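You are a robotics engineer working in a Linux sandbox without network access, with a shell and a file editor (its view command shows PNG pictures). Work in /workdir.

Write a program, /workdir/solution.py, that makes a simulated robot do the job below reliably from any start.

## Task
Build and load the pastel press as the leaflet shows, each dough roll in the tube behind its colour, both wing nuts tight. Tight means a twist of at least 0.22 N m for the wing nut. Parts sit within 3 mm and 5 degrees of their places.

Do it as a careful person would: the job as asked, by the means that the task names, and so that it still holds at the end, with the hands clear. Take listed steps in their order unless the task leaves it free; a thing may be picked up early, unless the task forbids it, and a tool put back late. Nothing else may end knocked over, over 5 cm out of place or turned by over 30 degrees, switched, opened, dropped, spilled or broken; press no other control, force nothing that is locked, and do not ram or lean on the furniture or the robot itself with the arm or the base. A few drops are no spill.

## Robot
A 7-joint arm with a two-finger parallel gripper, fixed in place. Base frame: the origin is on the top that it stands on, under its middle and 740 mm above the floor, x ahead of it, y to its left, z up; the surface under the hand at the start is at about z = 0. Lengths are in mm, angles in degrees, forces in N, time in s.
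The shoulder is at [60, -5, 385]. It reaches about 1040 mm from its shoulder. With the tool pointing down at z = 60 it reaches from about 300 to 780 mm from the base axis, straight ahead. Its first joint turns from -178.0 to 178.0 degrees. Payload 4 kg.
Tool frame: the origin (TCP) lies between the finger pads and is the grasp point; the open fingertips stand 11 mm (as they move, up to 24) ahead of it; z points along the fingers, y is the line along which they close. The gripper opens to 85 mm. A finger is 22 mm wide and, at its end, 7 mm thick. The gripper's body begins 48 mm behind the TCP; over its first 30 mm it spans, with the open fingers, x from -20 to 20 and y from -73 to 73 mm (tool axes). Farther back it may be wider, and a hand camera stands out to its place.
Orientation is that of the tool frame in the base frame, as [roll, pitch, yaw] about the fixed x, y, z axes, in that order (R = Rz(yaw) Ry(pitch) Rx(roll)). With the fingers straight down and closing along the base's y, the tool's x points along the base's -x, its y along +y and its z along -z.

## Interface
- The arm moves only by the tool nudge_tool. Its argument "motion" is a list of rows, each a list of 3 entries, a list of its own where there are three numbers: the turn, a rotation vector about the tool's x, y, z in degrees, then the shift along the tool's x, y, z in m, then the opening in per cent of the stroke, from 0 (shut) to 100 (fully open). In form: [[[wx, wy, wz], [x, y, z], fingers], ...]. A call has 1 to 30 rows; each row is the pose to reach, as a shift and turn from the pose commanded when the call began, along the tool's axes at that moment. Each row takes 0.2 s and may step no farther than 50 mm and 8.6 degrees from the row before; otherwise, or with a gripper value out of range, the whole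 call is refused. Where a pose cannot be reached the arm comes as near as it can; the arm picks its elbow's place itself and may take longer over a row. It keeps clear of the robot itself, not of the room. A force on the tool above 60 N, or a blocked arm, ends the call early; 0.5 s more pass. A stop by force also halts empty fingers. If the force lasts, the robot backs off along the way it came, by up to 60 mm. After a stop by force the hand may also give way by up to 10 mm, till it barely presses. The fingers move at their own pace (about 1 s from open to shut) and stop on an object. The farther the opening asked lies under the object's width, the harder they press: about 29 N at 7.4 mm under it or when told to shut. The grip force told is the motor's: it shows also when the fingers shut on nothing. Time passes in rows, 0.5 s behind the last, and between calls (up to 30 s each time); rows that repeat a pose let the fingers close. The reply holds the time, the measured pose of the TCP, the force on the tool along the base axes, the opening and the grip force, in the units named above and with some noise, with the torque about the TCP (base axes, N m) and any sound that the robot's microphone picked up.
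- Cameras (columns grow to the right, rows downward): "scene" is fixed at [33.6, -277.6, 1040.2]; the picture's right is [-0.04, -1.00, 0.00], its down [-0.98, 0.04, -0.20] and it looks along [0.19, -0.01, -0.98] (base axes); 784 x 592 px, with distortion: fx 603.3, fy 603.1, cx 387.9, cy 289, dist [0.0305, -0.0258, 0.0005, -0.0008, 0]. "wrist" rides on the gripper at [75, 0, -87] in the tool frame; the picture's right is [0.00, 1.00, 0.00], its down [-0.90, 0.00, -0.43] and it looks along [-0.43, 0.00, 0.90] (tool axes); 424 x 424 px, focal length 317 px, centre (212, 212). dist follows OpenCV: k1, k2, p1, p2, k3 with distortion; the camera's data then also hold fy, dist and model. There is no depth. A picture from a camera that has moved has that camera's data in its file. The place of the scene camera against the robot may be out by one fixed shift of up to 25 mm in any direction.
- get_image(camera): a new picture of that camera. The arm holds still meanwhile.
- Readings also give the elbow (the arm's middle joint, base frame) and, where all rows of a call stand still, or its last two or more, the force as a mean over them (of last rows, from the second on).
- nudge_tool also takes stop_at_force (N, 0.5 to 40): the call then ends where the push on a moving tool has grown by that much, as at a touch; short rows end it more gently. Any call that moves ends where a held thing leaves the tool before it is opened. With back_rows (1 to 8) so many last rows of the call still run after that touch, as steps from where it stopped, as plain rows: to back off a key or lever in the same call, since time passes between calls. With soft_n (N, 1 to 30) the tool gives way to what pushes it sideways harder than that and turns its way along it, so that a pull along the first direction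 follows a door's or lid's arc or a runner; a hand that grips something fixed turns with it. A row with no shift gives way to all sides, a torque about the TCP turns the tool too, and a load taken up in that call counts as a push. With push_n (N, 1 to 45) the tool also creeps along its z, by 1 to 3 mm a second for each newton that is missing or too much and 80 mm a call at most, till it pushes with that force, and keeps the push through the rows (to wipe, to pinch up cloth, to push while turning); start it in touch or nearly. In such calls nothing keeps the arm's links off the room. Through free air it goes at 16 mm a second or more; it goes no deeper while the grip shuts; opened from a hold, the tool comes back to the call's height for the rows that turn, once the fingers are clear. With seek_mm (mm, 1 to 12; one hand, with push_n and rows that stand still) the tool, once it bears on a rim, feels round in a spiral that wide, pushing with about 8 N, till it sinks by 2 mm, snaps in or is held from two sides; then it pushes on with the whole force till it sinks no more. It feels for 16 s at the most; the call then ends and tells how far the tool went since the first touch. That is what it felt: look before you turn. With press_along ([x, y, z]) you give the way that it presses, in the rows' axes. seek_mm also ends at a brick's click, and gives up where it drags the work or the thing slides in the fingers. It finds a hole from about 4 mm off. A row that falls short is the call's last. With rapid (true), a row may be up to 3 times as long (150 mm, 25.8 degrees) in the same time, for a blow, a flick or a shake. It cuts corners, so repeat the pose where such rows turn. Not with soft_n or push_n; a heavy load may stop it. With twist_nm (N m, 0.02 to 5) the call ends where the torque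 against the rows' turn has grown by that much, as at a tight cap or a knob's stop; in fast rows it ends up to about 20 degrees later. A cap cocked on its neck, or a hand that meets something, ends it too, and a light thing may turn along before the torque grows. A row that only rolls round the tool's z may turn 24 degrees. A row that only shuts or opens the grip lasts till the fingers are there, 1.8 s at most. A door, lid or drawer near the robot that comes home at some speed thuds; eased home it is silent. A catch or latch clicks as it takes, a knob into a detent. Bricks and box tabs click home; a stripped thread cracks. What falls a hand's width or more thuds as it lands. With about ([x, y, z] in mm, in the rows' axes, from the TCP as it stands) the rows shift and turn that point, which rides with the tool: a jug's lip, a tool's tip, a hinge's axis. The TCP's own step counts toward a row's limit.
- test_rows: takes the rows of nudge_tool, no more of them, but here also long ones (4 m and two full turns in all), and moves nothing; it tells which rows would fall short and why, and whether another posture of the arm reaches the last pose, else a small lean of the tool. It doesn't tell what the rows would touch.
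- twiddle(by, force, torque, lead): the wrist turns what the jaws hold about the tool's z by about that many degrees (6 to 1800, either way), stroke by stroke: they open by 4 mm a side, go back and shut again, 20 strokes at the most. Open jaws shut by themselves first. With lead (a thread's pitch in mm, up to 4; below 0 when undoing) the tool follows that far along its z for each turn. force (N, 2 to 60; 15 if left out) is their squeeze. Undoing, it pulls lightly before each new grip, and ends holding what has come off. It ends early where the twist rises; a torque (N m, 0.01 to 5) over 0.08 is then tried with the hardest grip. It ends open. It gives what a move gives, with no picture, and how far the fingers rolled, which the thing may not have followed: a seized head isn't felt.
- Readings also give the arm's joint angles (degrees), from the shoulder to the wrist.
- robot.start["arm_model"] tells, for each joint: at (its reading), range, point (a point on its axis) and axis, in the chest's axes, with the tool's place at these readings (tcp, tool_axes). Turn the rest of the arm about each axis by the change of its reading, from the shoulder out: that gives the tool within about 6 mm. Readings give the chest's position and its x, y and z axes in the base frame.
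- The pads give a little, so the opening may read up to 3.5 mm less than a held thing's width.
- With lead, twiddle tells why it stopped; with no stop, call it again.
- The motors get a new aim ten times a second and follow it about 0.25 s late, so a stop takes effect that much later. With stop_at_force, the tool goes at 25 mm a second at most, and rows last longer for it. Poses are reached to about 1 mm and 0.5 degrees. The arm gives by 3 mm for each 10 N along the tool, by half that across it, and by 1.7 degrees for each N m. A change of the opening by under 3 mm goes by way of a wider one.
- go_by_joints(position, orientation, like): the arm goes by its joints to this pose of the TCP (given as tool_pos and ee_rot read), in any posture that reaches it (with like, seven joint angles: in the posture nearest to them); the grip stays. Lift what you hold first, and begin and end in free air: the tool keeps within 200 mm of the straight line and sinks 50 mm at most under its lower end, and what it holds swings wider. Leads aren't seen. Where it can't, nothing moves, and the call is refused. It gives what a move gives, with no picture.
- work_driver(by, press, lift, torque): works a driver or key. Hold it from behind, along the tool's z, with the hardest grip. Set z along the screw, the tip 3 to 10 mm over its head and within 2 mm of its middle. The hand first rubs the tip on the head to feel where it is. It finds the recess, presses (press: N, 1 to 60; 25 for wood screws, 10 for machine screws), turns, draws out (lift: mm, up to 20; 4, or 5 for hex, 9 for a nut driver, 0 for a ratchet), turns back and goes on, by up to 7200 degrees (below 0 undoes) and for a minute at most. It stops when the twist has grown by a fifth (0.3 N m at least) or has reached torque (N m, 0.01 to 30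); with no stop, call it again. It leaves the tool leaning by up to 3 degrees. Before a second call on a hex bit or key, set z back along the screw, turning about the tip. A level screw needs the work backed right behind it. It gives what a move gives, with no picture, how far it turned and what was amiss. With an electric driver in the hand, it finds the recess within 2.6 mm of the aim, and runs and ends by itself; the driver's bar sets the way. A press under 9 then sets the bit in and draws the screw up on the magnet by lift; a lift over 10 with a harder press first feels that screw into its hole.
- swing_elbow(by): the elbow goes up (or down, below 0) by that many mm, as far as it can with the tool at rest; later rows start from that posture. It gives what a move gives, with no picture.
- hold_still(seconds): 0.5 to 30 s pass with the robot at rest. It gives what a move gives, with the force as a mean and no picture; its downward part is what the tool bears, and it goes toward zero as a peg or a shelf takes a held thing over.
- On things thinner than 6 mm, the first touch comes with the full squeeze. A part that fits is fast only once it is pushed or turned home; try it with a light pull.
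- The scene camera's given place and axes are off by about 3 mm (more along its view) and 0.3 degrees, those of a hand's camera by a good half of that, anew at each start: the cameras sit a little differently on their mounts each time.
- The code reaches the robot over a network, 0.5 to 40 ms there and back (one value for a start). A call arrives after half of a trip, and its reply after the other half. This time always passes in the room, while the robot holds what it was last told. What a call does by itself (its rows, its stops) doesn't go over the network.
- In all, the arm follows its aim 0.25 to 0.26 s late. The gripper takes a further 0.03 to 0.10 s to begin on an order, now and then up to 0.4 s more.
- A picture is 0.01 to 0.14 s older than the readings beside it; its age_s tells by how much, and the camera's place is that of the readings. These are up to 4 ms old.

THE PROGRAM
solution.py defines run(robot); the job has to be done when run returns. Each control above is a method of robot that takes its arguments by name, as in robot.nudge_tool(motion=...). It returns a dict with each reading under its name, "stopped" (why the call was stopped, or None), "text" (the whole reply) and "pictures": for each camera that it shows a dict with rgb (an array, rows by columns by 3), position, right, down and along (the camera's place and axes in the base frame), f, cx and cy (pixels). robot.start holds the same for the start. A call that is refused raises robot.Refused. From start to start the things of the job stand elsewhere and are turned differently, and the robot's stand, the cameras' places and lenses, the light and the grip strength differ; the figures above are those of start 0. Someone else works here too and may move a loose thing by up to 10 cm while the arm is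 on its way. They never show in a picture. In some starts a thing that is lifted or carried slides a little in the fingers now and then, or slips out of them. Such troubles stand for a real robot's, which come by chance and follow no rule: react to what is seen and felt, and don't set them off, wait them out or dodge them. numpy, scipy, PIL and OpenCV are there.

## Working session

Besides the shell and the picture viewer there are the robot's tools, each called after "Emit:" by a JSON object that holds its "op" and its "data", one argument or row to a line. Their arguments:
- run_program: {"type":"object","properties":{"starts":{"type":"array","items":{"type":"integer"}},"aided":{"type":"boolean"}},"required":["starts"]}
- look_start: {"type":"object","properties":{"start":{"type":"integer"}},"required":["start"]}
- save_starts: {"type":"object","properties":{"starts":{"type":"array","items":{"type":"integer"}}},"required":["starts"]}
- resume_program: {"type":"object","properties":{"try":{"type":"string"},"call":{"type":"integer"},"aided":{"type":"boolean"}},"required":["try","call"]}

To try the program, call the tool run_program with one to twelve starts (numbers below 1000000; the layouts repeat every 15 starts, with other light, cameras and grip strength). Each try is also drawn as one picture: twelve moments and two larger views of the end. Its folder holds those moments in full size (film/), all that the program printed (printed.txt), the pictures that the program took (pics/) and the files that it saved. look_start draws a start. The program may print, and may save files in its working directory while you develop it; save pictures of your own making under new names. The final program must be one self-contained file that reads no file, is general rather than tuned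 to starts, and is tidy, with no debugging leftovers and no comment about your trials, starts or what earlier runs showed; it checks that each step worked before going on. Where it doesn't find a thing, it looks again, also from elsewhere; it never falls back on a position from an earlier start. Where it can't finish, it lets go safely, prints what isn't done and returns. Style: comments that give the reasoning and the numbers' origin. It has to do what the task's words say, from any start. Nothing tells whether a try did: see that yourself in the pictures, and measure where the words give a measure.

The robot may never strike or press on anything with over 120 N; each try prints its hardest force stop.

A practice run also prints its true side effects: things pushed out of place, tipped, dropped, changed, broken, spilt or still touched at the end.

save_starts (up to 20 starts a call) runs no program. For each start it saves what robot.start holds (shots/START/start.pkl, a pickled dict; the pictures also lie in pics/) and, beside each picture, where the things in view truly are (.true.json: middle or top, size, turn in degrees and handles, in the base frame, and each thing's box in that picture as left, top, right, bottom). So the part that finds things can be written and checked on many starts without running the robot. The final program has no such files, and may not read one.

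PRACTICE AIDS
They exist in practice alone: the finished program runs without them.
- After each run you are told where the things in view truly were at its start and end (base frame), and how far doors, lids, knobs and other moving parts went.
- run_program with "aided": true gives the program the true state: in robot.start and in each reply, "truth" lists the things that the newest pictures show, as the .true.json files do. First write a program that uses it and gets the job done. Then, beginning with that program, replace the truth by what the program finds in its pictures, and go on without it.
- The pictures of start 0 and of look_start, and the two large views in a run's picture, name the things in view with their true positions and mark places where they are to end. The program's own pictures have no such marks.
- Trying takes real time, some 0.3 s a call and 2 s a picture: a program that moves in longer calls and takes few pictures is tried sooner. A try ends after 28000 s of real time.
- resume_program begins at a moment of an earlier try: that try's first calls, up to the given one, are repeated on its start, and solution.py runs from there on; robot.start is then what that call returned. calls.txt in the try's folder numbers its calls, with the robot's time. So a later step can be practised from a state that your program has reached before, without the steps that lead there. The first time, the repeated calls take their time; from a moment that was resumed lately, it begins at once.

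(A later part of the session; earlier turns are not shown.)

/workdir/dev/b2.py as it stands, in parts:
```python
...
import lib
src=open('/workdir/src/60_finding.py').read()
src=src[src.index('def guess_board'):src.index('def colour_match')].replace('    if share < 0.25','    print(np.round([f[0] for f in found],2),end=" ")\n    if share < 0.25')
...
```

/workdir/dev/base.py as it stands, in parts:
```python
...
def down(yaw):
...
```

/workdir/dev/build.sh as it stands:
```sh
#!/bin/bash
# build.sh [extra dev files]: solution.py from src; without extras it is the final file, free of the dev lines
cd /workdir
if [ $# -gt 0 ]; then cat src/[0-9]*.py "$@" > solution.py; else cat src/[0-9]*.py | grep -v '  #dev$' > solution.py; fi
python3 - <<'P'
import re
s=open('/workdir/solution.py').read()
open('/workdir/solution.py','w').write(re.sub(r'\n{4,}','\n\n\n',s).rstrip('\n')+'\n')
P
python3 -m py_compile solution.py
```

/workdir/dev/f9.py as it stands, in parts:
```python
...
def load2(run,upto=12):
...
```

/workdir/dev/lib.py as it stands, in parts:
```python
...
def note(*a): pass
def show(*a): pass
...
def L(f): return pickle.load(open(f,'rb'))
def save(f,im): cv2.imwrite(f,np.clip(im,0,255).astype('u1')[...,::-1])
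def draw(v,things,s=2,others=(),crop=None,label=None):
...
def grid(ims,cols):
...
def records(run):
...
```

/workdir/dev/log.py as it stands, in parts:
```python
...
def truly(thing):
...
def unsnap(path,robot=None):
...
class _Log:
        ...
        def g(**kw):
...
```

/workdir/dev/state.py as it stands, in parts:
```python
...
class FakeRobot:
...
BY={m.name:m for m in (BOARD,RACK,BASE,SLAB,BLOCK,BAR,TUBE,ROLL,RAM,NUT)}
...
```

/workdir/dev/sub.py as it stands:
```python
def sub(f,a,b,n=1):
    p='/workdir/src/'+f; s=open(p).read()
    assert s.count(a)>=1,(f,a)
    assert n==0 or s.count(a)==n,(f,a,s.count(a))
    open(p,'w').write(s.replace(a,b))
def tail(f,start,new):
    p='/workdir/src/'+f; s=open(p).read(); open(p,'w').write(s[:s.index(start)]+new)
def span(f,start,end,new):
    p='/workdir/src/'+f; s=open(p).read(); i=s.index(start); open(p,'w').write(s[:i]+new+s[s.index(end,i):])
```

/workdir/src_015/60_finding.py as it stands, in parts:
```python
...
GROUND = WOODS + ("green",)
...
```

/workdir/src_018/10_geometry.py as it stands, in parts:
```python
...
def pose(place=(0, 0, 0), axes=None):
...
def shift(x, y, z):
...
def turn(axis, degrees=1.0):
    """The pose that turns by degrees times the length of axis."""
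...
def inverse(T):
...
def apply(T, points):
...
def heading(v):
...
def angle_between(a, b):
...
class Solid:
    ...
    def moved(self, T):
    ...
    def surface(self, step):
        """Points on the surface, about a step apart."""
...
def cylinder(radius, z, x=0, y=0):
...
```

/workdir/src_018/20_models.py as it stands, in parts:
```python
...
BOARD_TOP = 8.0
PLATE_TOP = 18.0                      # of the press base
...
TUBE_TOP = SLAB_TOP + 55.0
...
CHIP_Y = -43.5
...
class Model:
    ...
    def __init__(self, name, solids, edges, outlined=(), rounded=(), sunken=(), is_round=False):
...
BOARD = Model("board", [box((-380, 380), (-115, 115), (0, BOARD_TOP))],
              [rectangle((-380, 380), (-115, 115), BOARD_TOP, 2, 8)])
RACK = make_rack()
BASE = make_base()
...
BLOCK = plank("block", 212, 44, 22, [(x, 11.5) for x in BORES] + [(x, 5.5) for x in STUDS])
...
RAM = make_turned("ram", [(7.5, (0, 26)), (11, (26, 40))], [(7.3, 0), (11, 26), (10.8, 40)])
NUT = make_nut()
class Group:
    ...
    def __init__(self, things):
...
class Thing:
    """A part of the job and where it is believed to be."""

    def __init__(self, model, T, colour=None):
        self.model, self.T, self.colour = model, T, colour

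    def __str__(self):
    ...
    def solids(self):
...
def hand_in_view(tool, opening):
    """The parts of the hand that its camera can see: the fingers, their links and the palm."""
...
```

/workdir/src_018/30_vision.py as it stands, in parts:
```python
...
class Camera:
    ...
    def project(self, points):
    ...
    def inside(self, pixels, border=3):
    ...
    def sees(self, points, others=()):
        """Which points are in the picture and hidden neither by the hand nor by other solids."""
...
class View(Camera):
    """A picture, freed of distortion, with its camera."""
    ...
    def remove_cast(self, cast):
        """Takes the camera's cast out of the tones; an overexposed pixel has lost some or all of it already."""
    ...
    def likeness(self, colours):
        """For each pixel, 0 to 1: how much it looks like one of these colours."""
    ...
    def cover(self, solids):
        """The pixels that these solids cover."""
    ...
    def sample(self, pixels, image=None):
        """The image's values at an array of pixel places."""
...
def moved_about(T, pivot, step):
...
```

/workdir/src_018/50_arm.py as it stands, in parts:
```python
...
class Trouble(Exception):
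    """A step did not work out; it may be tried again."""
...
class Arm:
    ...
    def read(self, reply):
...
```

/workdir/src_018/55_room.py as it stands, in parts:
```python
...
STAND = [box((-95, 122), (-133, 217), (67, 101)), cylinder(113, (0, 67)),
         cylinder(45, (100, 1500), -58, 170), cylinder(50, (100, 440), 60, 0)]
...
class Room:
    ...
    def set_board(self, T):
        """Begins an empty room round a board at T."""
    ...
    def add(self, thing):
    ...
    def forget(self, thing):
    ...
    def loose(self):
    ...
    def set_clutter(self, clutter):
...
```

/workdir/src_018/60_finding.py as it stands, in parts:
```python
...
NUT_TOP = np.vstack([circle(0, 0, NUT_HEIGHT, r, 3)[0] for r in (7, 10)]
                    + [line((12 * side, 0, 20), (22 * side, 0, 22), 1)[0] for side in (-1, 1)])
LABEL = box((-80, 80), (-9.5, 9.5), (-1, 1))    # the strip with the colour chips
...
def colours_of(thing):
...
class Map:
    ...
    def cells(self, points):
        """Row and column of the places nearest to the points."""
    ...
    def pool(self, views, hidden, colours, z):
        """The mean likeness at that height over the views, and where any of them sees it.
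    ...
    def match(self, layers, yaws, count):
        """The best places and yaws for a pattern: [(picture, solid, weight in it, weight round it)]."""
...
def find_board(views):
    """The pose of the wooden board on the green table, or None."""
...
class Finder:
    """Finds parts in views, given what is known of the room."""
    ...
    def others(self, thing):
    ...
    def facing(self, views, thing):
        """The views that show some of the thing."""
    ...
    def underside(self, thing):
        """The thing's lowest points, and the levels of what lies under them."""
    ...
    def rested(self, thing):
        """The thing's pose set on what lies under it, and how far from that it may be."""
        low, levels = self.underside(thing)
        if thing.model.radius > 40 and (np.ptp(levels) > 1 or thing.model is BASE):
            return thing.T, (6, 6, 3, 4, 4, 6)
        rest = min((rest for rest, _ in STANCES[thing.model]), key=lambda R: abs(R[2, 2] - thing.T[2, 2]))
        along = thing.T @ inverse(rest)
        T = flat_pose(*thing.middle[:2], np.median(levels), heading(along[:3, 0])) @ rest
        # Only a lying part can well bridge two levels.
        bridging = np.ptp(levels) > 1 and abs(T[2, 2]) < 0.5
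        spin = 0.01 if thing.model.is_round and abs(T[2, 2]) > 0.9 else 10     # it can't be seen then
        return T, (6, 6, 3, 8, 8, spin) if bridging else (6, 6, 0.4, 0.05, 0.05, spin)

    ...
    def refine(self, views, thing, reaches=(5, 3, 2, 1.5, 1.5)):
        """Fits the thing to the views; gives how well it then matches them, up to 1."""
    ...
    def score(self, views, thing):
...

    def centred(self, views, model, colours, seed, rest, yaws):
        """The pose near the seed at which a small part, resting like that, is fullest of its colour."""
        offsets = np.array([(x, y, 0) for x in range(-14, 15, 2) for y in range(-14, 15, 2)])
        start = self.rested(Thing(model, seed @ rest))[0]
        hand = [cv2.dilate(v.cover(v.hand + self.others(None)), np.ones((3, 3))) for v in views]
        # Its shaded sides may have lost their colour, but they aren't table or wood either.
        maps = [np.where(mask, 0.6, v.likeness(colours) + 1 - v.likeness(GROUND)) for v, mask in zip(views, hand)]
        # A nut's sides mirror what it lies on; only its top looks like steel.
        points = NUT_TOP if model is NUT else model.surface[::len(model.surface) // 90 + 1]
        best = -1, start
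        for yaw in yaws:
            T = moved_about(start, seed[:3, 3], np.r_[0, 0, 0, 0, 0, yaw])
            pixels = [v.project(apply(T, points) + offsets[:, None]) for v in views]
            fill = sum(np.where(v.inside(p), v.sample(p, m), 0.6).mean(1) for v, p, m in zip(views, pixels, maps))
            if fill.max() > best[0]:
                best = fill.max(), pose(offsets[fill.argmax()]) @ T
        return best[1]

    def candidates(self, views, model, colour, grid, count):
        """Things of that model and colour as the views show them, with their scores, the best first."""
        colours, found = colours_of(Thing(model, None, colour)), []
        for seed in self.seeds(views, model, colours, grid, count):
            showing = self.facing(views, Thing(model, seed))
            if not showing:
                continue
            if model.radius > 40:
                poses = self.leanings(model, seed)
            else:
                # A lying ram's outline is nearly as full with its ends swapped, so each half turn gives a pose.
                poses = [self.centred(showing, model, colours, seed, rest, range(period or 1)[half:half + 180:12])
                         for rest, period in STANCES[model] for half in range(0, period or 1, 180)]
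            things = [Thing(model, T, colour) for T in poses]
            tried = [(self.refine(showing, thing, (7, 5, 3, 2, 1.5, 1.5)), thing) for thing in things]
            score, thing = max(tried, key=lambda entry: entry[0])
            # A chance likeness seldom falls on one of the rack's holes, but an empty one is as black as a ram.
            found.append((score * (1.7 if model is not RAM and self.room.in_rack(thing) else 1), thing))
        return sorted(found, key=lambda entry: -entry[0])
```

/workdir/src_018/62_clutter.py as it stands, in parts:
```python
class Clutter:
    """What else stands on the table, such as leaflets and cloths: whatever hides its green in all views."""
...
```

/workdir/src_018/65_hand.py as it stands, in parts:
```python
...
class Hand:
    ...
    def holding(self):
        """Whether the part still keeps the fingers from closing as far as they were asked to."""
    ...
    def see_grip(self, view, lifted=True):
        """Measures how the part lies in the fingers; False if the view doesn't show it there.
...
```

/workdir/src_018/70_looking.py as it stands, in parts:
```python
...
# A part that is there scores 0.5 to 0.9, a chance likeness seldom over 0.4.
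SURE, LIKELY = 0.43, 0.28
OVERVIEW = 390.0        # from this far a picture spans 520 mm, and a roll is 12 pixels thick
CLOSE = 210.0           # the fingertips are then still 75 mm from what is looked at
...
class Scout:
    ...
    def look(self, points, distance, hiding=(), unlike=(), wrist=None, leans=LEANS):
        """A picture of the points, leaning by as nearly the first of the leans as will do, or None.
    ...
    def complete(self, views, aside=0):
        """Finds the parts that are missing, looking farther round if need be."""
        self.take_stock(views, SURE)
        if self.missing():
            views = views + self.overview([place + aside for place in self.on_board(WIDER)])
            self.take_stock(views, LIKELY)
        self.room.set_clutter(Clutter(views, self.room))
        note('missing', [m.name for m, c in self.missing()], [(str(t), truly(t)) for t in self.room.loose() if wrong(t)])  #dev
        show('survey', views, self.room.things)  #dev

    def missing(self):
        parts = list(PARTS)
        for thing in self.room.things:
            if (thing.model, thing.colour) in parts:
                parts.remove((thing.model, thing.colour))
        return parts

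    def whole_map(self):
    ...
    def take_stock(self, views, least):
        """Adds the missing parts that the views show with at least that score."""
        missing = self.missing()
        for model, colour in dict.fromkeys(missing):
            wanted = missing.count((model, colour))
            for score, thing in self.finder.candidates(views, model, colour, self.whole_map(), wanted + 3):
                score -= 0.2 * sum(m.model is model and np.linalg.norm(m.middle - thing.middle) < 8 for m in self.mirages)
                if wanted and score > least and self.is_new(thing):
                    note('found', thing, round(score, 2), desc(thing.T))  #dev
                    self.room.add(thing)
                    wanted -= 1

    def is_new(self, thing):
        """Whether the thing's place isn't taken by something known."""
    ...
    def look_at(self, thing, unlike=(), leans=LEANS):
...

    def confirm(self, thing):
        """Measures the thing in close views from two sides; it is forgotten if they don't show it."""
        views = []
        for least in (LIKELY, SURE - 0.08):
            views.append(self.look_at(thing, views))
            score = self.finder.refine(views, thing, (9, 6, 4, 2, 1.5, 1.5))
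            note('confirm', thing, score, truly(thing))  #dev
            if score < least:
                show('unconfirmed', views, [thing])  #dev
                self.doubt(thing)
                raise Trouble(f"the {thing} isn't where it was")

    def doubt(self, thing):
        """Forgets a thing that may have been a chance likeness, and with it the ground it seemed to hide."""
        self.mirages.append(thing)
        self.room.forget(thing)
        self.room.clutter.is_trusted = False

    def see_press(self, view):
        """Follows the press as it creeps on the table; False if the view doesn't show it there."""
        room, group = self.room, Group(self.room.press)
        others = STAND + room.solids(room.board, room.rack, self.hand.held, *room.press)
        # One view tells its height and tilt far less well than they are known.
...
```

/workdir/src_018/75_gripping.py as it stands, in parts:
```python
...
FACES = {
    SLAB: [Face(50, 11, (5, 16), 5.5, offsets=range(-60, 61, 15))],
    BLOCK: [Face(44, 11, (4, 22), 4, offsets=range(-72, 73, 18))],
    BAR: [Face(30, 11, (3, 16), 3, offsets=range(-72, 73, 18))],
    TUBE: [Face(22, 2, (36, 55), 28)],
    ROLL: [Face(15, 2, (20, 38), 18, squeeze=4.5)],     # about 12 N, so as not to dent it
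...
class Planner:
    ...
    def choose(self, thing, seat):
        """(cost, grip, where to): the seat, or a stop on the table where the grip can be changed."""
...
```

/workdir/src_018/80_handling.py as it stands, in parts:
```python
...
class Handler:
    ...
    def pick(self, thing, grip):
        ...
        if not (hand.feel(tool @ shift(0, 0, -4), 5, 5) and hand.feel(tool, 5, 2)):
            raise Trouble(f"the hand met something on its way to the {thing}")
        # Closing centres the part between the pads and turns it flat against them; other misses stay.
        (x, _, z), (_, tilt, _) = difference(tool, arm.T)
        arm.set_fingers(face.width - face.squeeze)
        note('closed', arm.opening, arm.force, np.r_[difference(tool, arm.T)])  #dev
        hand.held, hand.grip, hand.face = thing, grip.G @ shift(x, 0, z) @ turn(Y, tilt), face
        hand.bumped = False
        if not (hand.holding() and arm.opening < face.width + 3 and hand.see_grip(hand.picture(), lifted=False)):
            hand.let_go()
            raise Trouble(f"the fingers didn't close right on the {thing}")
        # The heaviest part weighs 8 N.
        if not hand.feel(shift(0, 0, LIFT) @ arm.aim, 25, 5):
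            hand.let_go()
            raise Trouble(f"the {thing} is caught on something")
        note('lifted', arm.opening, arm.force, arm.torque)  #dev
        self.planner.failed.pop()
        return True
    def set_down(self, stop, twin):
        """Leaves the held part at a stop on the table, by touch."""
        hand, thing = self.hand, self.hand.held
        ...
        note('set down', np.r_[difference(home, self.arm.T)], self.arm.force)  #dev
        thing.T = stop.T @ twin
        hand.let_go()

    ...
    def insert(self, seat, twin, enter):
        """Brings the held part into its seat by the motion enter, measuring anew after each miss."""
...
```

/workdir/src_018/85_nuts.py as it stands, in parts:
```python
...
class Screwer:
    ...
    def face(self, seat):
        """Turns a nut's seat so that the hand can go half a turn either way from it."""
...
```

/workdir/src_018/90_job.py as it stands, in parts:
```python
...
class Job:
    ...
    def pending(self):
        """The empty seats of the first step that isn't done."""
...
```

```bash
cd /workdir && grep -h " confirm " runs/01[568]*/notes.txt | awk '{print $4,$5,$6}' | sed 's/T.*//' | tr '\n' ';'; echo; grep -h " hover " runs/01[68]*/notes.txt | awk '{k=$4;v=$5; if ($5=="roll"||$5=="nut"){k=$5;v=$6}; a[k]=a[k]" "v} END{for(k in a) print k,a[k]}' | python3 -c "
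import sys,numpy as np
for l in sys.stdin:
    w=l.split(); print(w[0],np.percentile(list(map(float,w[1:])),[2,5,10,25,50]).round(2))"
python3 - <<'P'
import sys; sys.path.insert(0,'dev')
from sub import *
sub('20_models.py','''    def __init__(self, model, T, colour=None):
        self.model, self.T, self.colour = model, T, colour
''','''    def __init__(self, model, T, colour=None, is_propped=False):
        self.model, self.T, self.colour = model, T, colour
        self.is_propped = is_propped    # in a hole or on other parts, so that it may lie any way
''')
sub('60_finding.py','''        low, levels = self.underside(thing)
        if thing.model.radius > 40 and (''','''        if thing.is_propped:
            return thing.T, (6, 6, 6, 10, 10, 10)
        low, levels = self.underside(thing)
        if thing.model.radius > 40 and (''')
span('60_finding.py','    def centred(self','    def candidates(self','''    def blots(self, views, thing, grid, count):
        """Points up to the height of the tubes' mouths where the views agree on the thing's colour."""
        hidden = [cv2.dilate(v.cover(v.hand + self.confusing(thing)), np.ones((3, 3))) for v in views]
        heights = np.arange(12, TUBE_TOP + 12, 9)
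        layers = np.array([grid.pool(views, hidden, colours_of(thing), z)[0] for z in heights])
        # Only the press holds anything up high.
        layers[heights > 50] *= np.linalg.norm(grid.places - self.room.press[0].T[:3, 3], axis=2) < 130
        body = thing.model.solids[0] if thing.model.radius > 40 else cylinder(9, (-1, 1))
        for T in grid.match([(layers.max(0), body, 1, -1)], range(0, 180, 180 if body.is_round else 6), count):
            row, column = grid.cells(T[:3, 3])
            near = layers[:, max(row - 2, 0):row + 3, max(column - 2, 0):column + 3].mean((1, 2))
            yield shift(0, 0, heights[np.argmax(near - 0.001 * heights)]) @ T

    def confusing(self, thing):
        """The solids whose colours might pass for a fallen thing's: all but the plain ones it may lie on."""
        base = self.room.press[0]
        plain = [t for t in self.room.things if t.model in (BOARD, RACK, BASE, BLOCK) and t.model is not thing.model]
        label = LABEL.moved(base.T @ shift(0, CHIP_Y, PLATE_TOP))
        return STAND + self.room.solids(thing, *plain) + base.solids()[-2:] + [label]

    @staticmethod
    def fullness(views, colours, hiding):
        """A function that tells how full of these colours sets of points are in the views."""
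        hidden = [cv2.dilate(v.cover(v.hand + hiding), np.ones((3, 3))) for v in views]
        # A part's shaded sides may have lost their colour, but they aren't table or wood either.
        maps = [np.where(mask, 0.6, v.likeness(colours) + 1 - v.likeness(GROUND)) for v, mask in zip(views, hidden)]

        def fill(points):
            pixels = [v.project(points) for v in views]
            return sum(np.where(v.inside(p), v.sample(p, m), 0.6).mean(-1) for v, p, m in zip(views, pixels, maps))
        return fill

    def centred(self, fill, model, seed, rest, yaws):
        """The pose near the seed at which a small part, resting like that, is fullest of its colour."""
        offsets = np.array([(x, y, 0) for x in range(-14, 15, 2) for y in range(-14, 15, 2)])
        start = self.rested(Thing(model, seed @ rest))[0]
        # A nut's sides mirror what it lies on; only its top looks like steel.
        points = NUT_TOP if model is NUT else model.surface[::len(model.surface) // 90 + 1]
        poses = [moved_about(start, seed[:3, 3], np.r_[0, 0, 0, 0, 0, yaw]) for yaw in yaws]
        fills = np.array([fill(apply(T, points) + offsets[:, None]) for T in poses])
        return pose(offsets[fills.max(0).argmax()]) @ poses[fills.max(1).argmax()]

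    def tumbled(self, views, thing):
        """The thing and its score if it may lie any way: many poses climb to where its colour fills them."""
        model, chance, n = thing.model, np.random.default_rng(0), 48
        fill = self.fullness(views, colours_of(thing), self.confusing(thing))
        points = (NUT_TOP if model is NUT else model.surface[::len(model.surface) // 90 + 1]) - model.middle
        # A flat part comes down flat, if not level.
        turns = chance.normal(size=(n, 3)) * (2 if model.is_round else (0.15, 0.15, 1))
        axes, places = Rotation.from_rotvec(turns).as_matrix(), np.tile(thing.middle, (n, 1))
        for stride in np.geomspace(10, 0.7, 16):
            steps = np.vstack([np.zeros(6), chance.normal(0, stride, (24, 6))])
            tried_axes = Rotation.from_rotvec(steps[:, 3:] / model.radius).as_matrix() @ axes[:, None]
            tried_places = places[:, None] + steps[:, :3]
            fills = fill(points @ tried_axes.transpose(0, 1, 3, 2) + tried_places[:, :, None])
            best = np.arange(n), fills.argmax(1)
            axes, places = tried_axes[best], tried_places[best]
        tried, length = [], 2 if model.is_round else 0
        for i in np.argsort(-fills[best]):
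            if len(tried) < 8 and all(angle_between(axes[i, :, length], axes[k, :, length]) > 12 for k in tried):
                tried.append(i)
        # Turned over, any part but a ram or a nut is the same.
        flips = [turn(X, 180 * (axes[i, 2, 2] < 0 and model not in (RAM, NUT))) for i in tried]
        things = [Thing(model, pose(places[i], axes[i]) @ flip @ pose(-model.middle), thing.colour, True)
                  for i, flip in zip(tried, flips)]
        return max(((self.refine(views, t, (7, 5, 3, 2, 1.5, 1.5)), t) for t in things), key=lambda entry: entry[0])

''')
sub('60_finding.py','''                poses = [self.centred(showing, model, colours, seed, rest, range(period or 1)[half:half + 180:12])
''','''                poses = [self.centred(fill, model, seed, rest, range(period or 1)[half:half + 180:12])
''')
sub('60_finding.py','''                # A lying ram's outline''','''                fill = self.fullness(showing, colours, self.others(None))
                # A lying ram's outline''')
P
cat > dev/t4.py <<'P'
import sys; sys.path.insert(0,'/workdir/dev')
from lib import *
import time
d='/workdir/runs/018_start51'
job,_=unsnap(sorted(glob.glob(d+'/snap0454*'))[0] if glob.glob(d+'/snap0454*') else sorted(glob.glob(d+'/snap0394*'))[0])
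for t in job.room.things: t.is_propped=False
def views_of(ns):
    out=[]
    for n,name,kw,r in records(d):
        if n in ns and name=='get_image':
            v=View(r['pictures']['wrist']); v.T=v.given@job.arm.correction; v.remove_cast(job.arm.cast); v.hand=hand_in_view(v.tool,r.get('grip_width',36)); out.append(v)
    return out
for t in job.room.loose():
    if t.model is RAM: job.room.forget(t)
f=job.scout.finder; ims=[]
for ns in ((397,399,403),(399,403)):
    vs=views_of(ns); t0=time.time()
    s,t=f.tumbled(vs,Thing(RAM,pose((535,283,0)))); print(s,t.middle,angle_between(t.T[:3,2],Z),time.time()-t0)
    ims+=[draw(v,[t],3,crop=90) for v in vs]
vs=views_of(range(411,455)); print(len(vs))
for T in f.blots(vs,Thing(RAM,None),job.scout.whole_map(),6): print(T[:3,3])
save('v/a.png',grid(ims,5))
job.room.add(t); seat=job.pending()[0]; t0=time.time(); c,g,stop=job.planner.choose(t,seat); print(c,g and g.G,stop.T,time.time()-t0)
P
python3 dev/t4.py
```

```text
slab 0.07 ;slab 0.00 ;block 0.68 ;block 0.62 ;white roll 0.54;white roll 0.52;white roll 0.67;white roll 0.62;slab 0.26 ;white roll 0.78;white roll 0.64;white roll 0.68;white roll 0.53;slab 0.14 ;white roll 0.62;white roll 0.61;white roll 0.69;white roll 0.59;white roll 0.73;white roll 0.62;block 0.69 ;block 0.61 ;ram 0.57 ;ram 0.58 ;tube 0.24 ;white roll 0.72;white roll 0.65;wing nut 0.81;wing nut 0.68;wing nut 0.80;wing nut 0.74;wing nut 0.81;wing nut 0.69;wing nut 0.81;wing nut 0.70;block 0.00 ;yellow roll 0.18;ram 0.00 ;ram 0.50 ;ram 0.41 ;ram 0.49 ;ram 0.38 ;ram 0.45 ;ram 0.30 ;block 0.00 ;block 0.00 ;block 0.61 ;block 0.58 ;
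roll [0.42 0.43 0.45 0.54 0.62]
nut [0.41 0.42 0.44 0.6  0.66]
block [0.   0.   0.24 0.52 0.62]
tube [0.65 0.67 0.68 0.72 0.75]
ram [0.1  0.47 0.59 0.65 0.7 ]
slab [0.76 0.84 0.86 0.9  0.92]
bar [0.76 0.81 0.82 0.85 0.86]
0.34168236500646687 [528.09 291.35  11.84] 51.278297762021374 3.2186009883880615
0.6244491076663665 [527.97 290.53  24.88] 113.2411220437107 2.0899832248687744
18
[-211.36  535.97   30.  ]
[529.66 302.06  21.  ]
[973.7   17.11  12.  ]
[ 40.64 536.    48.  ]
[526.67 281.06  30.  ]
[1027.68  176.12   39.  ]
99.38586579148941 [[  0.     0.     1.   -21.55]
 [  0.     1.     0.     0.  ]
 [ -1.     0.     0.    12.  ]
 [  0.     0.     0.     1.  ]] [[  0.12  -0.51   0.86 492.58]
 [  0.07   0.86   0.5   -6.97]
 [ -0.99  -0.     0.13   7.43]
 [  0.     0.     0.     1.  ]] 19.239677906036377
```

View /workdir/v/a.png

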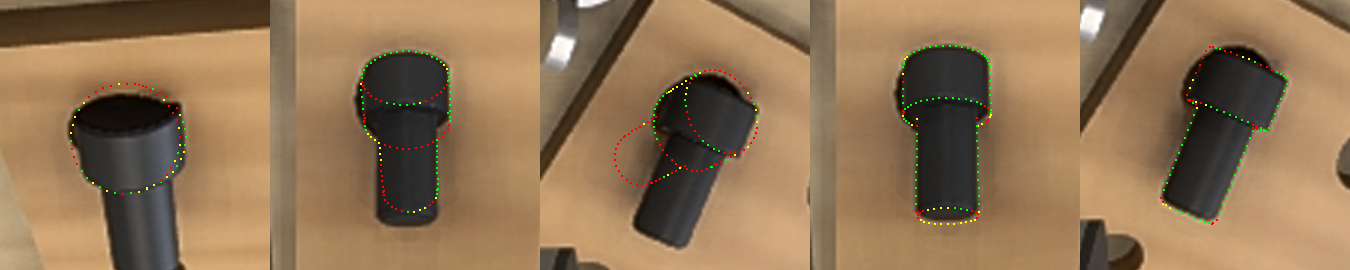

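```bash
cd /workdir && cat > dev/t5.py <<'P'
exec(open('/workdir/dev/t4.py').read().split('for ns in')[0])
vs=views_of((397,399,403)); s,t=f.tumbled(vs[1:],Thing(RAM,pose((535,283,0))))
pts=RAM.surface[::len(RAM.surface)//90+1]
for v in vs: print(f.fullness([v],('black',),f.confusing(t))(apply(t.T,pts)),f.score([v],t))
print(f.refine(vs,t),t.middle)
real=Finder.refine
def r(self,views,th,*a):
    fl=f.fullness(vs,('black',),f.confusing(t))(apply(th.T,pts)); m=th.middle; z=th.T[:3,2]; s=real(self,views,th,*a); print('%.2f'%fl,m,z,'%.2f'%s,th.T[:3,2]); return s
Finder.refine=r; print(t.T[:3,2])
f.tumbled(vs,Thing(RAM,pose((535,283,0))))
save('v/a.png',grid([draw(v,[t],1) for v in vs]+[np.dstack([120*(v.likeness(('black',))+1-v.likeness(GROUND))]*3) for v in vs],3))
P
python3 dev/t5.py
```

```text
1.2537853 0.4325335999526768
1.3691167 0.6406159943510681
1.2209405 0.5691839930501092
0.6103530145480834 [528.08 290.87  24.5 ]
[-0.01  0.94 -0.35]
4.41 [528.54 297.39  24.72] [ 0.07 -0.25 -0.97] 0.19 [-0.12 -0.41 -0.9 ]
4.41 [528.84 296.33  23.44] [ 0.18 -0.51 -0.84] 0.17 [ 0.15 -0.59 -0.79]
4.37 [528.06 290.53  18.86] [-0.09  0.83  0.55] 0.34 [-0.03  0.78  0.63]
4.35 [527.54 292.89  22.63] [-0.1   0.68  0.73] 0.21 [-0.03  0.8   0.6 ]
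4.34 [528.31 299.45  28.36] [ 0. -0. -1.] 0.21 [-0.07 -0.07 -1.  ]
4.33 [528.18 292.06  18.22] [-0.18  0.52  0.84] 0.20 [-0.04  0.58  0.81]
4.33 [529.95 291.02  19.77] [ 0.09 -0.89 -0.46] 0.23 [ 0.13 -0.92 -0.37]
4.32 [529.34 293.17  21.08] [ 0.08 -0.68 -0.73] 0.16 [ 0.07 -0.7  -0.71]
```

View /workdir/v/a.png

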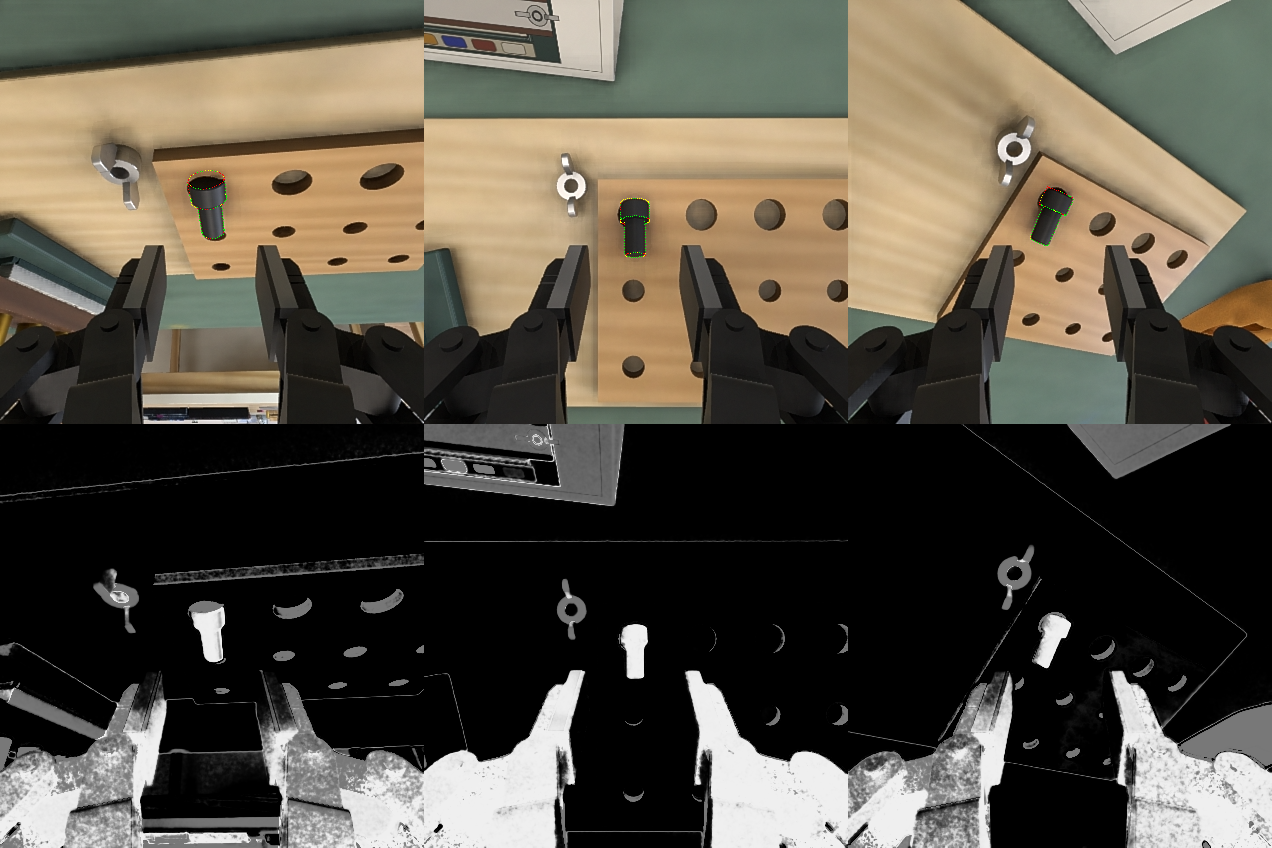

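```bash
cd /workdir && python3 - <<'P'
import sys; sys.path.insert(0,'dev')
from sub import *
span('60_finding.py','''    @staticmethod
    def fullness''','    def candidates(self','''    @staticmethod
    def colour_maps(views, colours, hiding):
        """For each view: 2 where it shows these colours, 0 where it shows the ground, 0.6 where it is hidden."""
        hidden = [cv2.dilate(v.cover(v.hand + hiding), np.ones((3, 3))) for v in views]
        # A part's shaded sides may have lost their colour, but they aren't table or wood either.
        return [np.where(mask, 0.6, v.likeness(colours) + 1 - v.likeness(GROUND)) for v, mask in zip(views, hidden)]

    def centred(self, views, maps, model, seed, rest, yaws):
        """The pose near the seed at which a small part, resting like that, is fullest of its colour."""
        offsets = np.array([(x, y, 0) for x in range(-14, 15, 2) for y in range(-14, 15, 2)])
        start = self.rested(Thing(model, seed @ rest))[0]
        # A nut's sides mirror what it lies on; only its top looks like steel.
        points = NUT_TOP if model is NUT else model.surface[::len(model.surface) // 90 + 1]
        best = -1, start
        for yaw in yaws:
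            T = moved_about(start, seed[:3, 3], np.r_[0, 0, 0, 0, 0, yaw])
            pixels = [v.project(apply(T, points) + offsets[:, None]) for v in views]
            fill = sum(np.where(v.inside(p), v.sample(p, m), 0.6).mean(1) for v, p, m in zip(views, pixels, maps))
            if fill.max() > best[0]:
                best = fill.max(), pose(offsets[fill.argmax()]) @ T
        return best[1]

    def tumbled(self, views, thing):
        """The score and the thing if it may lie at any slant: its outlines are slid over its colour."""
        model, middle = thing.model, thing.middle
        maps = self.colour_maps(views, colours_of(thing), self.confusing(thing))
        offsets = np.array(list(product(range(-20, 21, 2), repeat=3)))
        # A flat part comes down on its face, if not level; only a ram has two different ends.
        steepest, poses = 180 if model is RAM else 90 if model.is_round else 30, []
        for yaw, tilt in product(range(0, 360, 15), range(0, steepest + 1, 15)):
            T, covered = pose(middle) @ turn(Z, yaw) @ turn(Y, tilt) @ pose(-model.middle), 0
            for view, picture in zip(views, maps):
                side = int(2 * model.radius * view.focal[0] / np.linalg.norm(middle - view.eye)) + 8 | 1
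                outline = view.cover([s.moved(T) for s in model.solids]).astype(np.float32)
                outline = cv2.getRectSubPix(outline, (side, side), tuple(view.project(middle)))
                covered += view.sample(view.project(middle + offsets), cv2.filter2D(picture - 0.6, -1, outline))
            poses.append((covered.max(), pose(offsets[covered.argmax()]) @ T))
        things, length = [], 2 if model.is_round else 0
        for _, T in sorted(poses, key=lambda entry: -entry[0]):
            if len(things) < 8 and all(angle_between(T[:3, length], t.T[:3, length]) > 12 for t in things):
                things.append(Thing(model, T, thing.colour, is_propped=True))
        return max(((self.refine(views, t, (7, 5, 3, 2, 1.5, 1.5)), t) for t in things), key=lambda entry: entry[0])

''')
sub('60_finding.py','''                fill = self.fullness(showing, colours, self.others(None))
''','''                maps = self.colour_maps(showing, colours, self.others(None))
''')
sub('60_finding.py','''poses = [self.centred(fill, model, seed, rest, range(period or 1)[half:half + 180:12])''','''poses = [self.centred(showing, maps, model, seed, rest, range(period or 1)[half:half + 180:12])''')
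P
sed -i '/^job.room.add(t)/d' dev/t4.py; python3 dev/t4.py
cat > dev/t6.py <<'P'
# tumbled on recorded hover+nearby views of ordinary parts
import sys; sys.path.insert(0,'/workdir/dev')
from f9 import *
rng=np.random.default_rng(1)
for run in sys.argv[1:]:
    st,views,truth,cast=load2(run,21)
    job=Job(FakeRobot(st)); room=job.room; room.set_board(find_board(views[:6])); f=job.scout.finder
    job.scout.take_stock(views[:6],LIKELY); seen=set()
    for t in room.loose():
        vs=sorted(f.facing(views,t),key=lambda v:np.linalg.norm(v.eye-t.middle))
        vs=[v for v in vs if v.sees(apply(t.T,t.model.surface[::7]),STAND).mean()>0.9][:3]
        if len(vs)<2 or (t.model,t.colour) in seen and t.model is not RAM: continue
        seen.add((t.model,t.colour)); room.forget(t); t0=time.time()
        s,u=f.tumbled(vs,Thing(t.model,pose(rng.uniform(-12,12,3))@t.T,t.colour)); k=2 if t.model.is_round else 0
        print(run[-2:],t,len(vs),'%.2f %.2f'%(f.score(vs,t),s),u.middle-t.middle,'%.0f'%angle_between(u.T[:3,k],t.T[:3,k]),'%.0fs'%(time.time()-t0),flush=True); room.add(t)
P
(python3 dev/t6.py 018_start51 > /tmp/a1.txt 2>&1 & python3 dev/t6.py 018_start55 > /tmp/a2.txt 2>&1; wait); cat /tmp/a1.txt /tmp/a2.txt
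```

```text
0.6083154994995627 [528.05 290.83  24.43] 110.40070889897818 32.7750608921051
0.637042695325139 [527.91 290.89  24.76] 110.27335328158844 20.944600582122803
18
[-211.36  535.97   30.  ]
[529.66 302.06  21.  ]
[973.7   17.11  12.  ]
[ 40.64 536.    48.  ]
[526.67 281.06  30.  ]
[1027.68  176.12   39.  ]
51 block 2 0.70 0.72 [0.01 0.16 0.36] 180 7s
51 bar 2 0.86 0.88 [0.24 0.11 0.34] 0 6s
51 slab 2 0.85 0.87 [ 0.02 -0.49 -0.01] 179 5s
51 tube 3 0.53 0.74 [ 2.83 -0.09  2.88] 3 12s
51 yellow roll 2 0.57 0.70 [-1.35 -2.94 -2.58] 8 7s
51 blue roll 3 0.36 0.50 [ 2.4   1.72 -3.16] 1 10s
51 brown roll 2 0.76 0.76 [-0.17  1.52  0.74] 5 6s
51 white roll 3 0.40 0.46 [-1.26  0.83  2.72] 4 10s
51 ram 2 0.54 0.64 [1.27 0.17 4.43] 0 12s
51 ram 2 0.73 0.78 [-0.03  0.79  2.66] 1 12s
51 wing nut 3 0.58 0.60 [-0.08  0.08  0.1 ] 2 7s
55 block 2 0.76 0.76 [0.01 0.   0.18] 0 8s
55 bar 2 0.76 0.79 [ 0.02  0.56 -0.2 ] 180 6s
55 slab 3 0.83 0.87 [ 0.1  -0.07 -0.84] 0 8s
55 tube 2 0.63 0.64 [-3.32 -0.25  3.49] 9 9s
55 yellow roll 2 0.41 0.40 [0.31 2.23 1.44] 8 7s
55 blue roll 3 0.46 0.70 [ 1.12  0.42 -1.98] 1 10s
55 brown roll 2 0.75 0.69 [0.24 1.7  0.22] 6 7s
55 white roll 3 0.56 0.62 [-0.4   0.32  0.16] 3 10s
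55 ram 3 0.71 0.73 [-0.1  -0.14  0.98] 1 18s
55 ram 3 0.45 0.66 [ 1.34 -0.73 -0.65] 0 21s
55 ram 3 0.64 0.64 [ 0.07 -0.02  0.52] 0 16s
55 wing nut 3 0.65 0.66 [-0.06 -0.42  0.99] 178 5s
```

```bash
cd /workdir && python3 - <<'P'
import sys; sys.path.insert(0,'dev')
from sub import *
span('60_finding.py','    def tumbled(self','    def candidates(self','''    def slants(self, views, thing):
        """Rough poses of a thing that may lie any way, the best first: its outlines are slid over its colour."""
        model, middle = thing.model, thing.middle
        offsets, windows = np.array(list(product(range(-20, 21, 2), repeat=3))), []
        for view, picture in zip(views, self.colour_maps(views, colours_of(thing), self.confusing(thing))):
            centre, scale = view.project(middle), view.focal[0] / np.linalg.norm(middle - view.eye)
            side, wider = (2 * int((model.radius + more) * scale) + 1 for more in (3, 35))
            picture = cv2.getRectSubPix(picture - 0.6, (wider, wider), tuple(centre))
            windows.append((view, tuple(centre), side, picture, view.project(middle + offsets) - centre + wider // 2))
        # A flat part comes down on its face, if not level; only a ram has two different ends.
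        steepest, poses = 180 if model is RAM else 90 if model.is_round else 30, []
        for yaw, tilt in product(range(0, 360, 15), range(0, steepest + 1, 15)):
            T, covered = pose(middle) @ turn(Z, yaw) @ turn(Y, tilt) @ pose(-model.middle), 0
            for view, centre, side, picture, pixels in windows:
                outline = view.cover([solid.moved(T) for solid in model.solids]).astype(np.float32)
                covered += view.sample(pixels, cv2.filter2D(picture, -1, cv2.getRectSubPix(outline, (side, side), centre)))
            poses.append((covered.max(), pose(offsets[covered.argmax()]) @ T))
        return [T for _, T in sorted(poses, key=lambda entry: -entry[0])]

    def refine_freely(self, views, thing):
        """Like refine, but the thing counts as propped if it fits clearly better at some slant."""
        best, tried = (self.refine(views, thing), thing.T, thing.is_propped), []
        for T in self.slants(views, thing):
            length = T[:3, 2 if thing.model.is_round else 0]
            if len(tried) < 8 and all(angle_between(length, other) > 12 for other in tried):
                tried.append(length)
                thing.T, thing.is_propped = T, True
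                score = self.refine(views, thing, (7, 5, 3, 2, 1.5, 1.5)) - 0.08
                best = max(best, (score, thing.T, True), key=lambda entry: entry[0])
        score, thing.T, thing.is_propped = best
        return score

''')
span('60_finding.py','    def blots(self','    def confusing(self','''    def blots(self, views, model, colour, grid, count):
        """Things of that model and colour, put wherever the views agree on its colour, on the press too."""
        thing, heights = Thing(model, None, colour), np.arange(12, TUBE_TOP + 12, 9)
        hidden = [cv2.dilate(v.cover(v.hand + self.confusing(thing)), np.ones((3, 3))) for v in views]
        layers = np.array([grid.pool(views, hidden, colours_of(thing), z)[0] for z in heights])
        layers[heights > 50] *= np.linalg.norm(grid.places - self.room.press[0].T[:3, 3], axis=2) < 130
        ground, seen = grid.pool(views, hidden, GROUND, BOARD_TOP)
        body, yaws = (model.solids[0], range(0, 180, 6)) if model.radius > 40 else (cylinder(9, (-1, 1)), [0])
        for T in grid.match([(layers.max(0), body, 1, -0.7), (seen - ground, body, 0, -0.6)], yaws, count):
            row, column = np.maximum(grid.cells(T[:3, 3]) - 2, 0)
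            # One view alone agrees with itself at any height; then the lowest is taken.
            z = heights[np.argmax(layers[:, row:row + 5, column:column + 5].mean((1, 2)) - 0.001 * heights)]
            yield Thing(model, shift(0, 0, z) @ T @ pose(-model.middle), colour)

''')
span('70_looking.py','    def confirm(self','    def doubt(self','''    def confirm(self, thing):
        """Measures the thing in close views from two sides; it is forgotten if they don't show it."""
        views, score = [], 1.0
        while len(views) < 2 and score > GONE:
            views.append(self.look_at(thing, views))
            score = self.finder.refine(views, thing, (9, 6, 4, 2, 1.5, 1.5))
            note('confirm', thing, score, truly(thing))  #dev
        if score <= GONE or (score < PLAIN and not self.inspect(thing, views)):
            show('unconfirmed', views, [thing])  #dev
            self.doubt(thing)
            raise Trouble(f"the {thing} isn't where it was")

    def inspect(self, thing, views):
        """Measures a thing that may lie any way, from three sides in all; False if it isn't there."""
        while len(views) < 3:
            views = views + [self.look_at(thing, views)]
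        score = self.finder.refine_freely(views, thing)
        note('inspect', thing, score, thing.is_propped, thing.middle, thing.T[:3, 2], truly(thing))  #dev
        show('inspect', views, [thing])  #dev
        return score > (SURE + LIKELY) / 2

''')
sub('70_looking.py','''SURE, LIKELY = 0.43, 0.28
''','''PLAIN, SURE, LIKELY, GONE = 0.52, 0.43, 0.28, 0.1
''')
span('70_looking.py','''        self.room.set_clutter(Clutter(views, self.room))
        note('missing\'''','''        note('missing\'''','''        self.room.set_clutter(Clutter(views, self.room))
        for model, colour in self.missing():
            self.search(views, model, colour)
''')
sub('70_looking.py','''    def missing(self):''','''    def search(self, views, model, colour):
        """Looks closely at what has a lost part's colour: it may have fallen into a hole, or onto the press."""
        for thing in sorted(self.finder.blots(views, model, colour, self.whole_map(), 5), key=self.letdowns)[:2]:
            view = self.look(np.array([thing.middle]), CLOSE + 0.7 * model.radius)
            self.mirages.append(Thing(model, thing.T))
            if view and self.inspect(thing, [view]) and self.is_new(thing):
                self.room.add(thing)
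                return self.room.set_clutter(Clutter(views, self.room))

    def letdowns(self, thing):
        """How often a close look has been in vain for such a part in that place."""
        return sum(m.model is thing.model and np.linalg.norm(m.middle - thing.middle) < 8 for m in self.mirages)

    def missing(self):''')
sub('70_looking.py','''                score -= 0.2 * sum(m.model is model and np.linalg.norm(m.middle - thing.middle) < 8 for m in self.mirages)
                if wanted and score > least and self.is_new(thing):''','''                if wanted and score - 0.2 * self.letdowns(thing) > least and self.is_new(thing):''')
sub('70_looking.py','''            self.mirages.append(Thing(model, thing.T))
            if view and self.inspect(thing, [view]) and self.is_new(thing):
                self.room.add(thing)
                return self.room.set_clutter(Clutter(views, self.room))
''','''            blot = Thing(model, thing.T)
            if view and self.inspect(thing, [view]) and self.is_new(thing):
                self.room.add(thing)
                return self.room.set_clutter(Clutter(views, self.room))
            self.mirages.append(blot)
''')
sub('80_handling.py','''        thing.T = stop.T @ twin
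''','''        thing.T, thing.is_propped = stop.T @ twin, False
''')
sub('20_models.py','''    def __init__(self, model, T, colour=None, is_propped=False):
        self.model, self.T, self.colour = model, T, colour
        self.is_propped = is_propped    # in a hole''','''    def __init__(self, model, T, colour=None):
        self.model, self.T, self.colour = model, T, colour
        self.is_propped = False     # in a hole''')
sub('80_handling.py','''        if not (hand.holding() and arm.opening < face.width + 3 and hand.see_grip(hand.picture(), lifted=False)):
''','''        is_gripped = hand.holding() and arm.opening < face.width + 3
        # Taken by its second face, a part is all but hidden, and it is only going to be set down.
        if not (is_gripped and (hand.see_grip(hand.picture(), lifted=False) or face is not FACES[thing.model][0])):
''')
P
cat > dev/t4.py <<'P'
import sys; sys.path.insert(0,'/workdir/dev')
from lib import *
import time
d='/workdir/runs/018_start51'
job,_=unsnap(sorted(glob.glob(d+'/snap0454*'))[0])
for t in job.room.things: t.is_propped=False
def views_of(ns):
    out=[]
    for n,name,kw,r in records(d):
        if n in ns and name=='get_image':
            v=View(r['pictures']['wrist']); v.T=v.given@job.arm.correction; v.remove_cast(job.arm.cast); v.hand=hand_in_view(v.tool,r.get('grip_width',36)); out.append(v)
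    return out
f=job.scout.finder; print(job.scout.missing())
vs=views_of(range(411,455)); close=views_of((397,399,403)); t0=time.time()
bl=list(f.blots(vs,RAM,None,job.scout.whole_map(),5)); print(time.time()-t0)
for t in bl: print(t.middle)
t=[t for t in bl if abs(t.middle[0]-528)<20][0]; t0=time.time()
print(f.refine_freely(close,t),t.middle,angle_between(t.T[:3,2],Z),t.is_propped,job.scout.is_new(t),time.time()-t0)
job.scout.look=lambda *a,**k: close[0]
job.scout.look_at=lambda t,v: close[len(v)]
job.scout.search(vs,RAM,None); print(job.scout.missing(),len(job.scout.mirages))
P
python3 dev/t4.py
```

```text
[(<lib.Model object at 0x7f821e3e7350>, None)]
7.760051012039185
[529.66 302.06  21.  ]
[-211.36  535.97   30.  ]
[526.67 281.06  30.  ]
[1027.71  -96.88   48.  ]
[1027.68  176.12   39.  ]
0.5268985319726821 [528.03 290.83  24.45] 110.40842074667886 True True 8.469189167022705
[] 1
```

```bash
cd /workdir && dev/build.sh dev/log.py && cat > dev/lay.py <<'P'
import sys; sys.path.insert(0,'/workdir/dev')
from state import *
for n in range(15,30):
    B,things=L(f'dev/cache/{n}.pkl'); s='%2d B(%4.0f,%4.0f,%4.0f) '%(n-15,*B[:2,3],heading(B[:3,0]))
    for m,T,c in things:
        if m in('rack','tube','roll'): continue
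        t=Thing(BY[m],inverse(B)@T); x,y,_=t.middle; a=(heading(t.T[:3,0])+90)%180-90
        s+=('%s(%.0f,%.0f,%.0f) '%(m[:2],x,y,heading(t.T[:3,0]) if m=='base' else a) if BY[m].radius>40 else '%s%s(%.0f,%.0f) '%(m[0],'' if T[2,2]>0.9 else 'I' if T[2,2]<-0.9 else 'L',x,y))
    print(s)
P
python3 dev/lay.py
```

```text
 0 B( 263,-249, -90) ba(-33,-112,-66) bl(-255,-0,-0) ba(-250,70,-0) sl(-251,-81,0) r(411,4) r(255,150) r(62,-268) r(253,-151) w(159,83) w(-50,65) 
 1 B( 431, -63, -45) ba(0,-44,0) bl(-254,1,-0) ba(-210,67,-7) sl(-151,-146,87) r(-17,-178) r(108,-229) r(291,-163) r(135,-21) w(-50,65) w(50,65) 
 2 B( 433, -63, -45) ba(1,-44,0) bl(-254,0,0) ba(-316,101,-3) sl(-249,-80,0) r(37,64) r(-29,-205) r(140,34) r(46,-233) w(94,57) w(-90,56) 
 3 B( 352, 264,  -0) ba(161,-213,-16) bl(-258,-0,0) ba(-253,71,0) sl(-76,-136,60) r(250,100) r(400,26) r(102,-33) r(346,-212) w(-108,54) w(31,57) 
 4 B( 276,-344, -91) ba(-67,-97,-87) bl(-255,1,0) ba(-330,96,4) sl(-250,-80,0) r(367,-235) r(68,-160) r(119,65) r(-51,48) w(49,65) w(-134,78) 
 5 B( 433, -62, -45) ba(28,-172,31) bl(-255,-0,0) ba(-276,93,16) sl(-250,-80,0) r(202,107) r(332,-146) rI(306,176) r(336,-203) w(-50,65) w(110,63) 
 6 B( 352, 263,  -0) ba(2,-107,-77) bl(-257,0,0) ba(-252,70,0) sl(-155,-127,89) r(-115,95) r(372,84) rL(205,-139) r(278,-134) w(-32,70) w(130,60) 
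 7 B( 350, 263,   0) ba(-2,-44,0) bl(-257,1,0) ba(-251,71,0) sl(-40,-189,-19) r(437,-119) r(243,182) r(202,130) rL(316,-148) w(35,85) w(-17,82) 
 8 B( 448,-261, 180) ba(-74,-172,104) bl(-256,0,0) ba(-250,70,0) sl(-250,-80,0) r(375,-12) r(188,129) r(141,86) r(141,-1) w(77,63) w(-83,53) 
 9 B( 261, 449, -90) ba(-0,-45,-0) bl(-255,0,-0) ba(-250,70,0) sl(-250,-80,0) r(-75,-166) r(45,-240) r(198,98) w(-50,65) w(34,73) rL(402,80) 
10 B( 344, 262,  -2) ba(28,-132,-83) bl(-255,1,-0) ba(-250,71,-0) sl(-98,-103,-81) r(121,108) r(297,-240) r(-107,52) rI(163,-168) w(-28,57) w(54,77) 
11 B( 264,-350, -90) ba(-55,-98,84) bl(-255,0,-0) ba(-345,94,-5) sl(-250,-83,-0) r(48,-154) r(350,-243) r(146,-128) r(308,110) w(98,67) w(-104,64) 
12 B( 300, 262,   0) ba(-12,-158,59) bl(-256,1,-0) ba(-250,71,0) sl(-306,135,-4) r(345,176) r(143,-64) r(377,19) r(206,84) w(-50,66) w(124,72) 
13 B( 256,-338, -89) ba(-46,-113,90) bl(-255,2,-0) ba(-268,88,13) sl(-249,-81,-0) r(162,136) r(314,76) r(378,-63) r(123,68) w(50,67) w(-102,81) 
14 B( 399, -26, -45) ba(-37,-85,95) bl(-299,124,-0) ba(-250,70,0) sl(-250,-83,-0) r(63,135) r(115,-151) r(384,-214) r(177,124) w(-50,65) w(139,45) 
```

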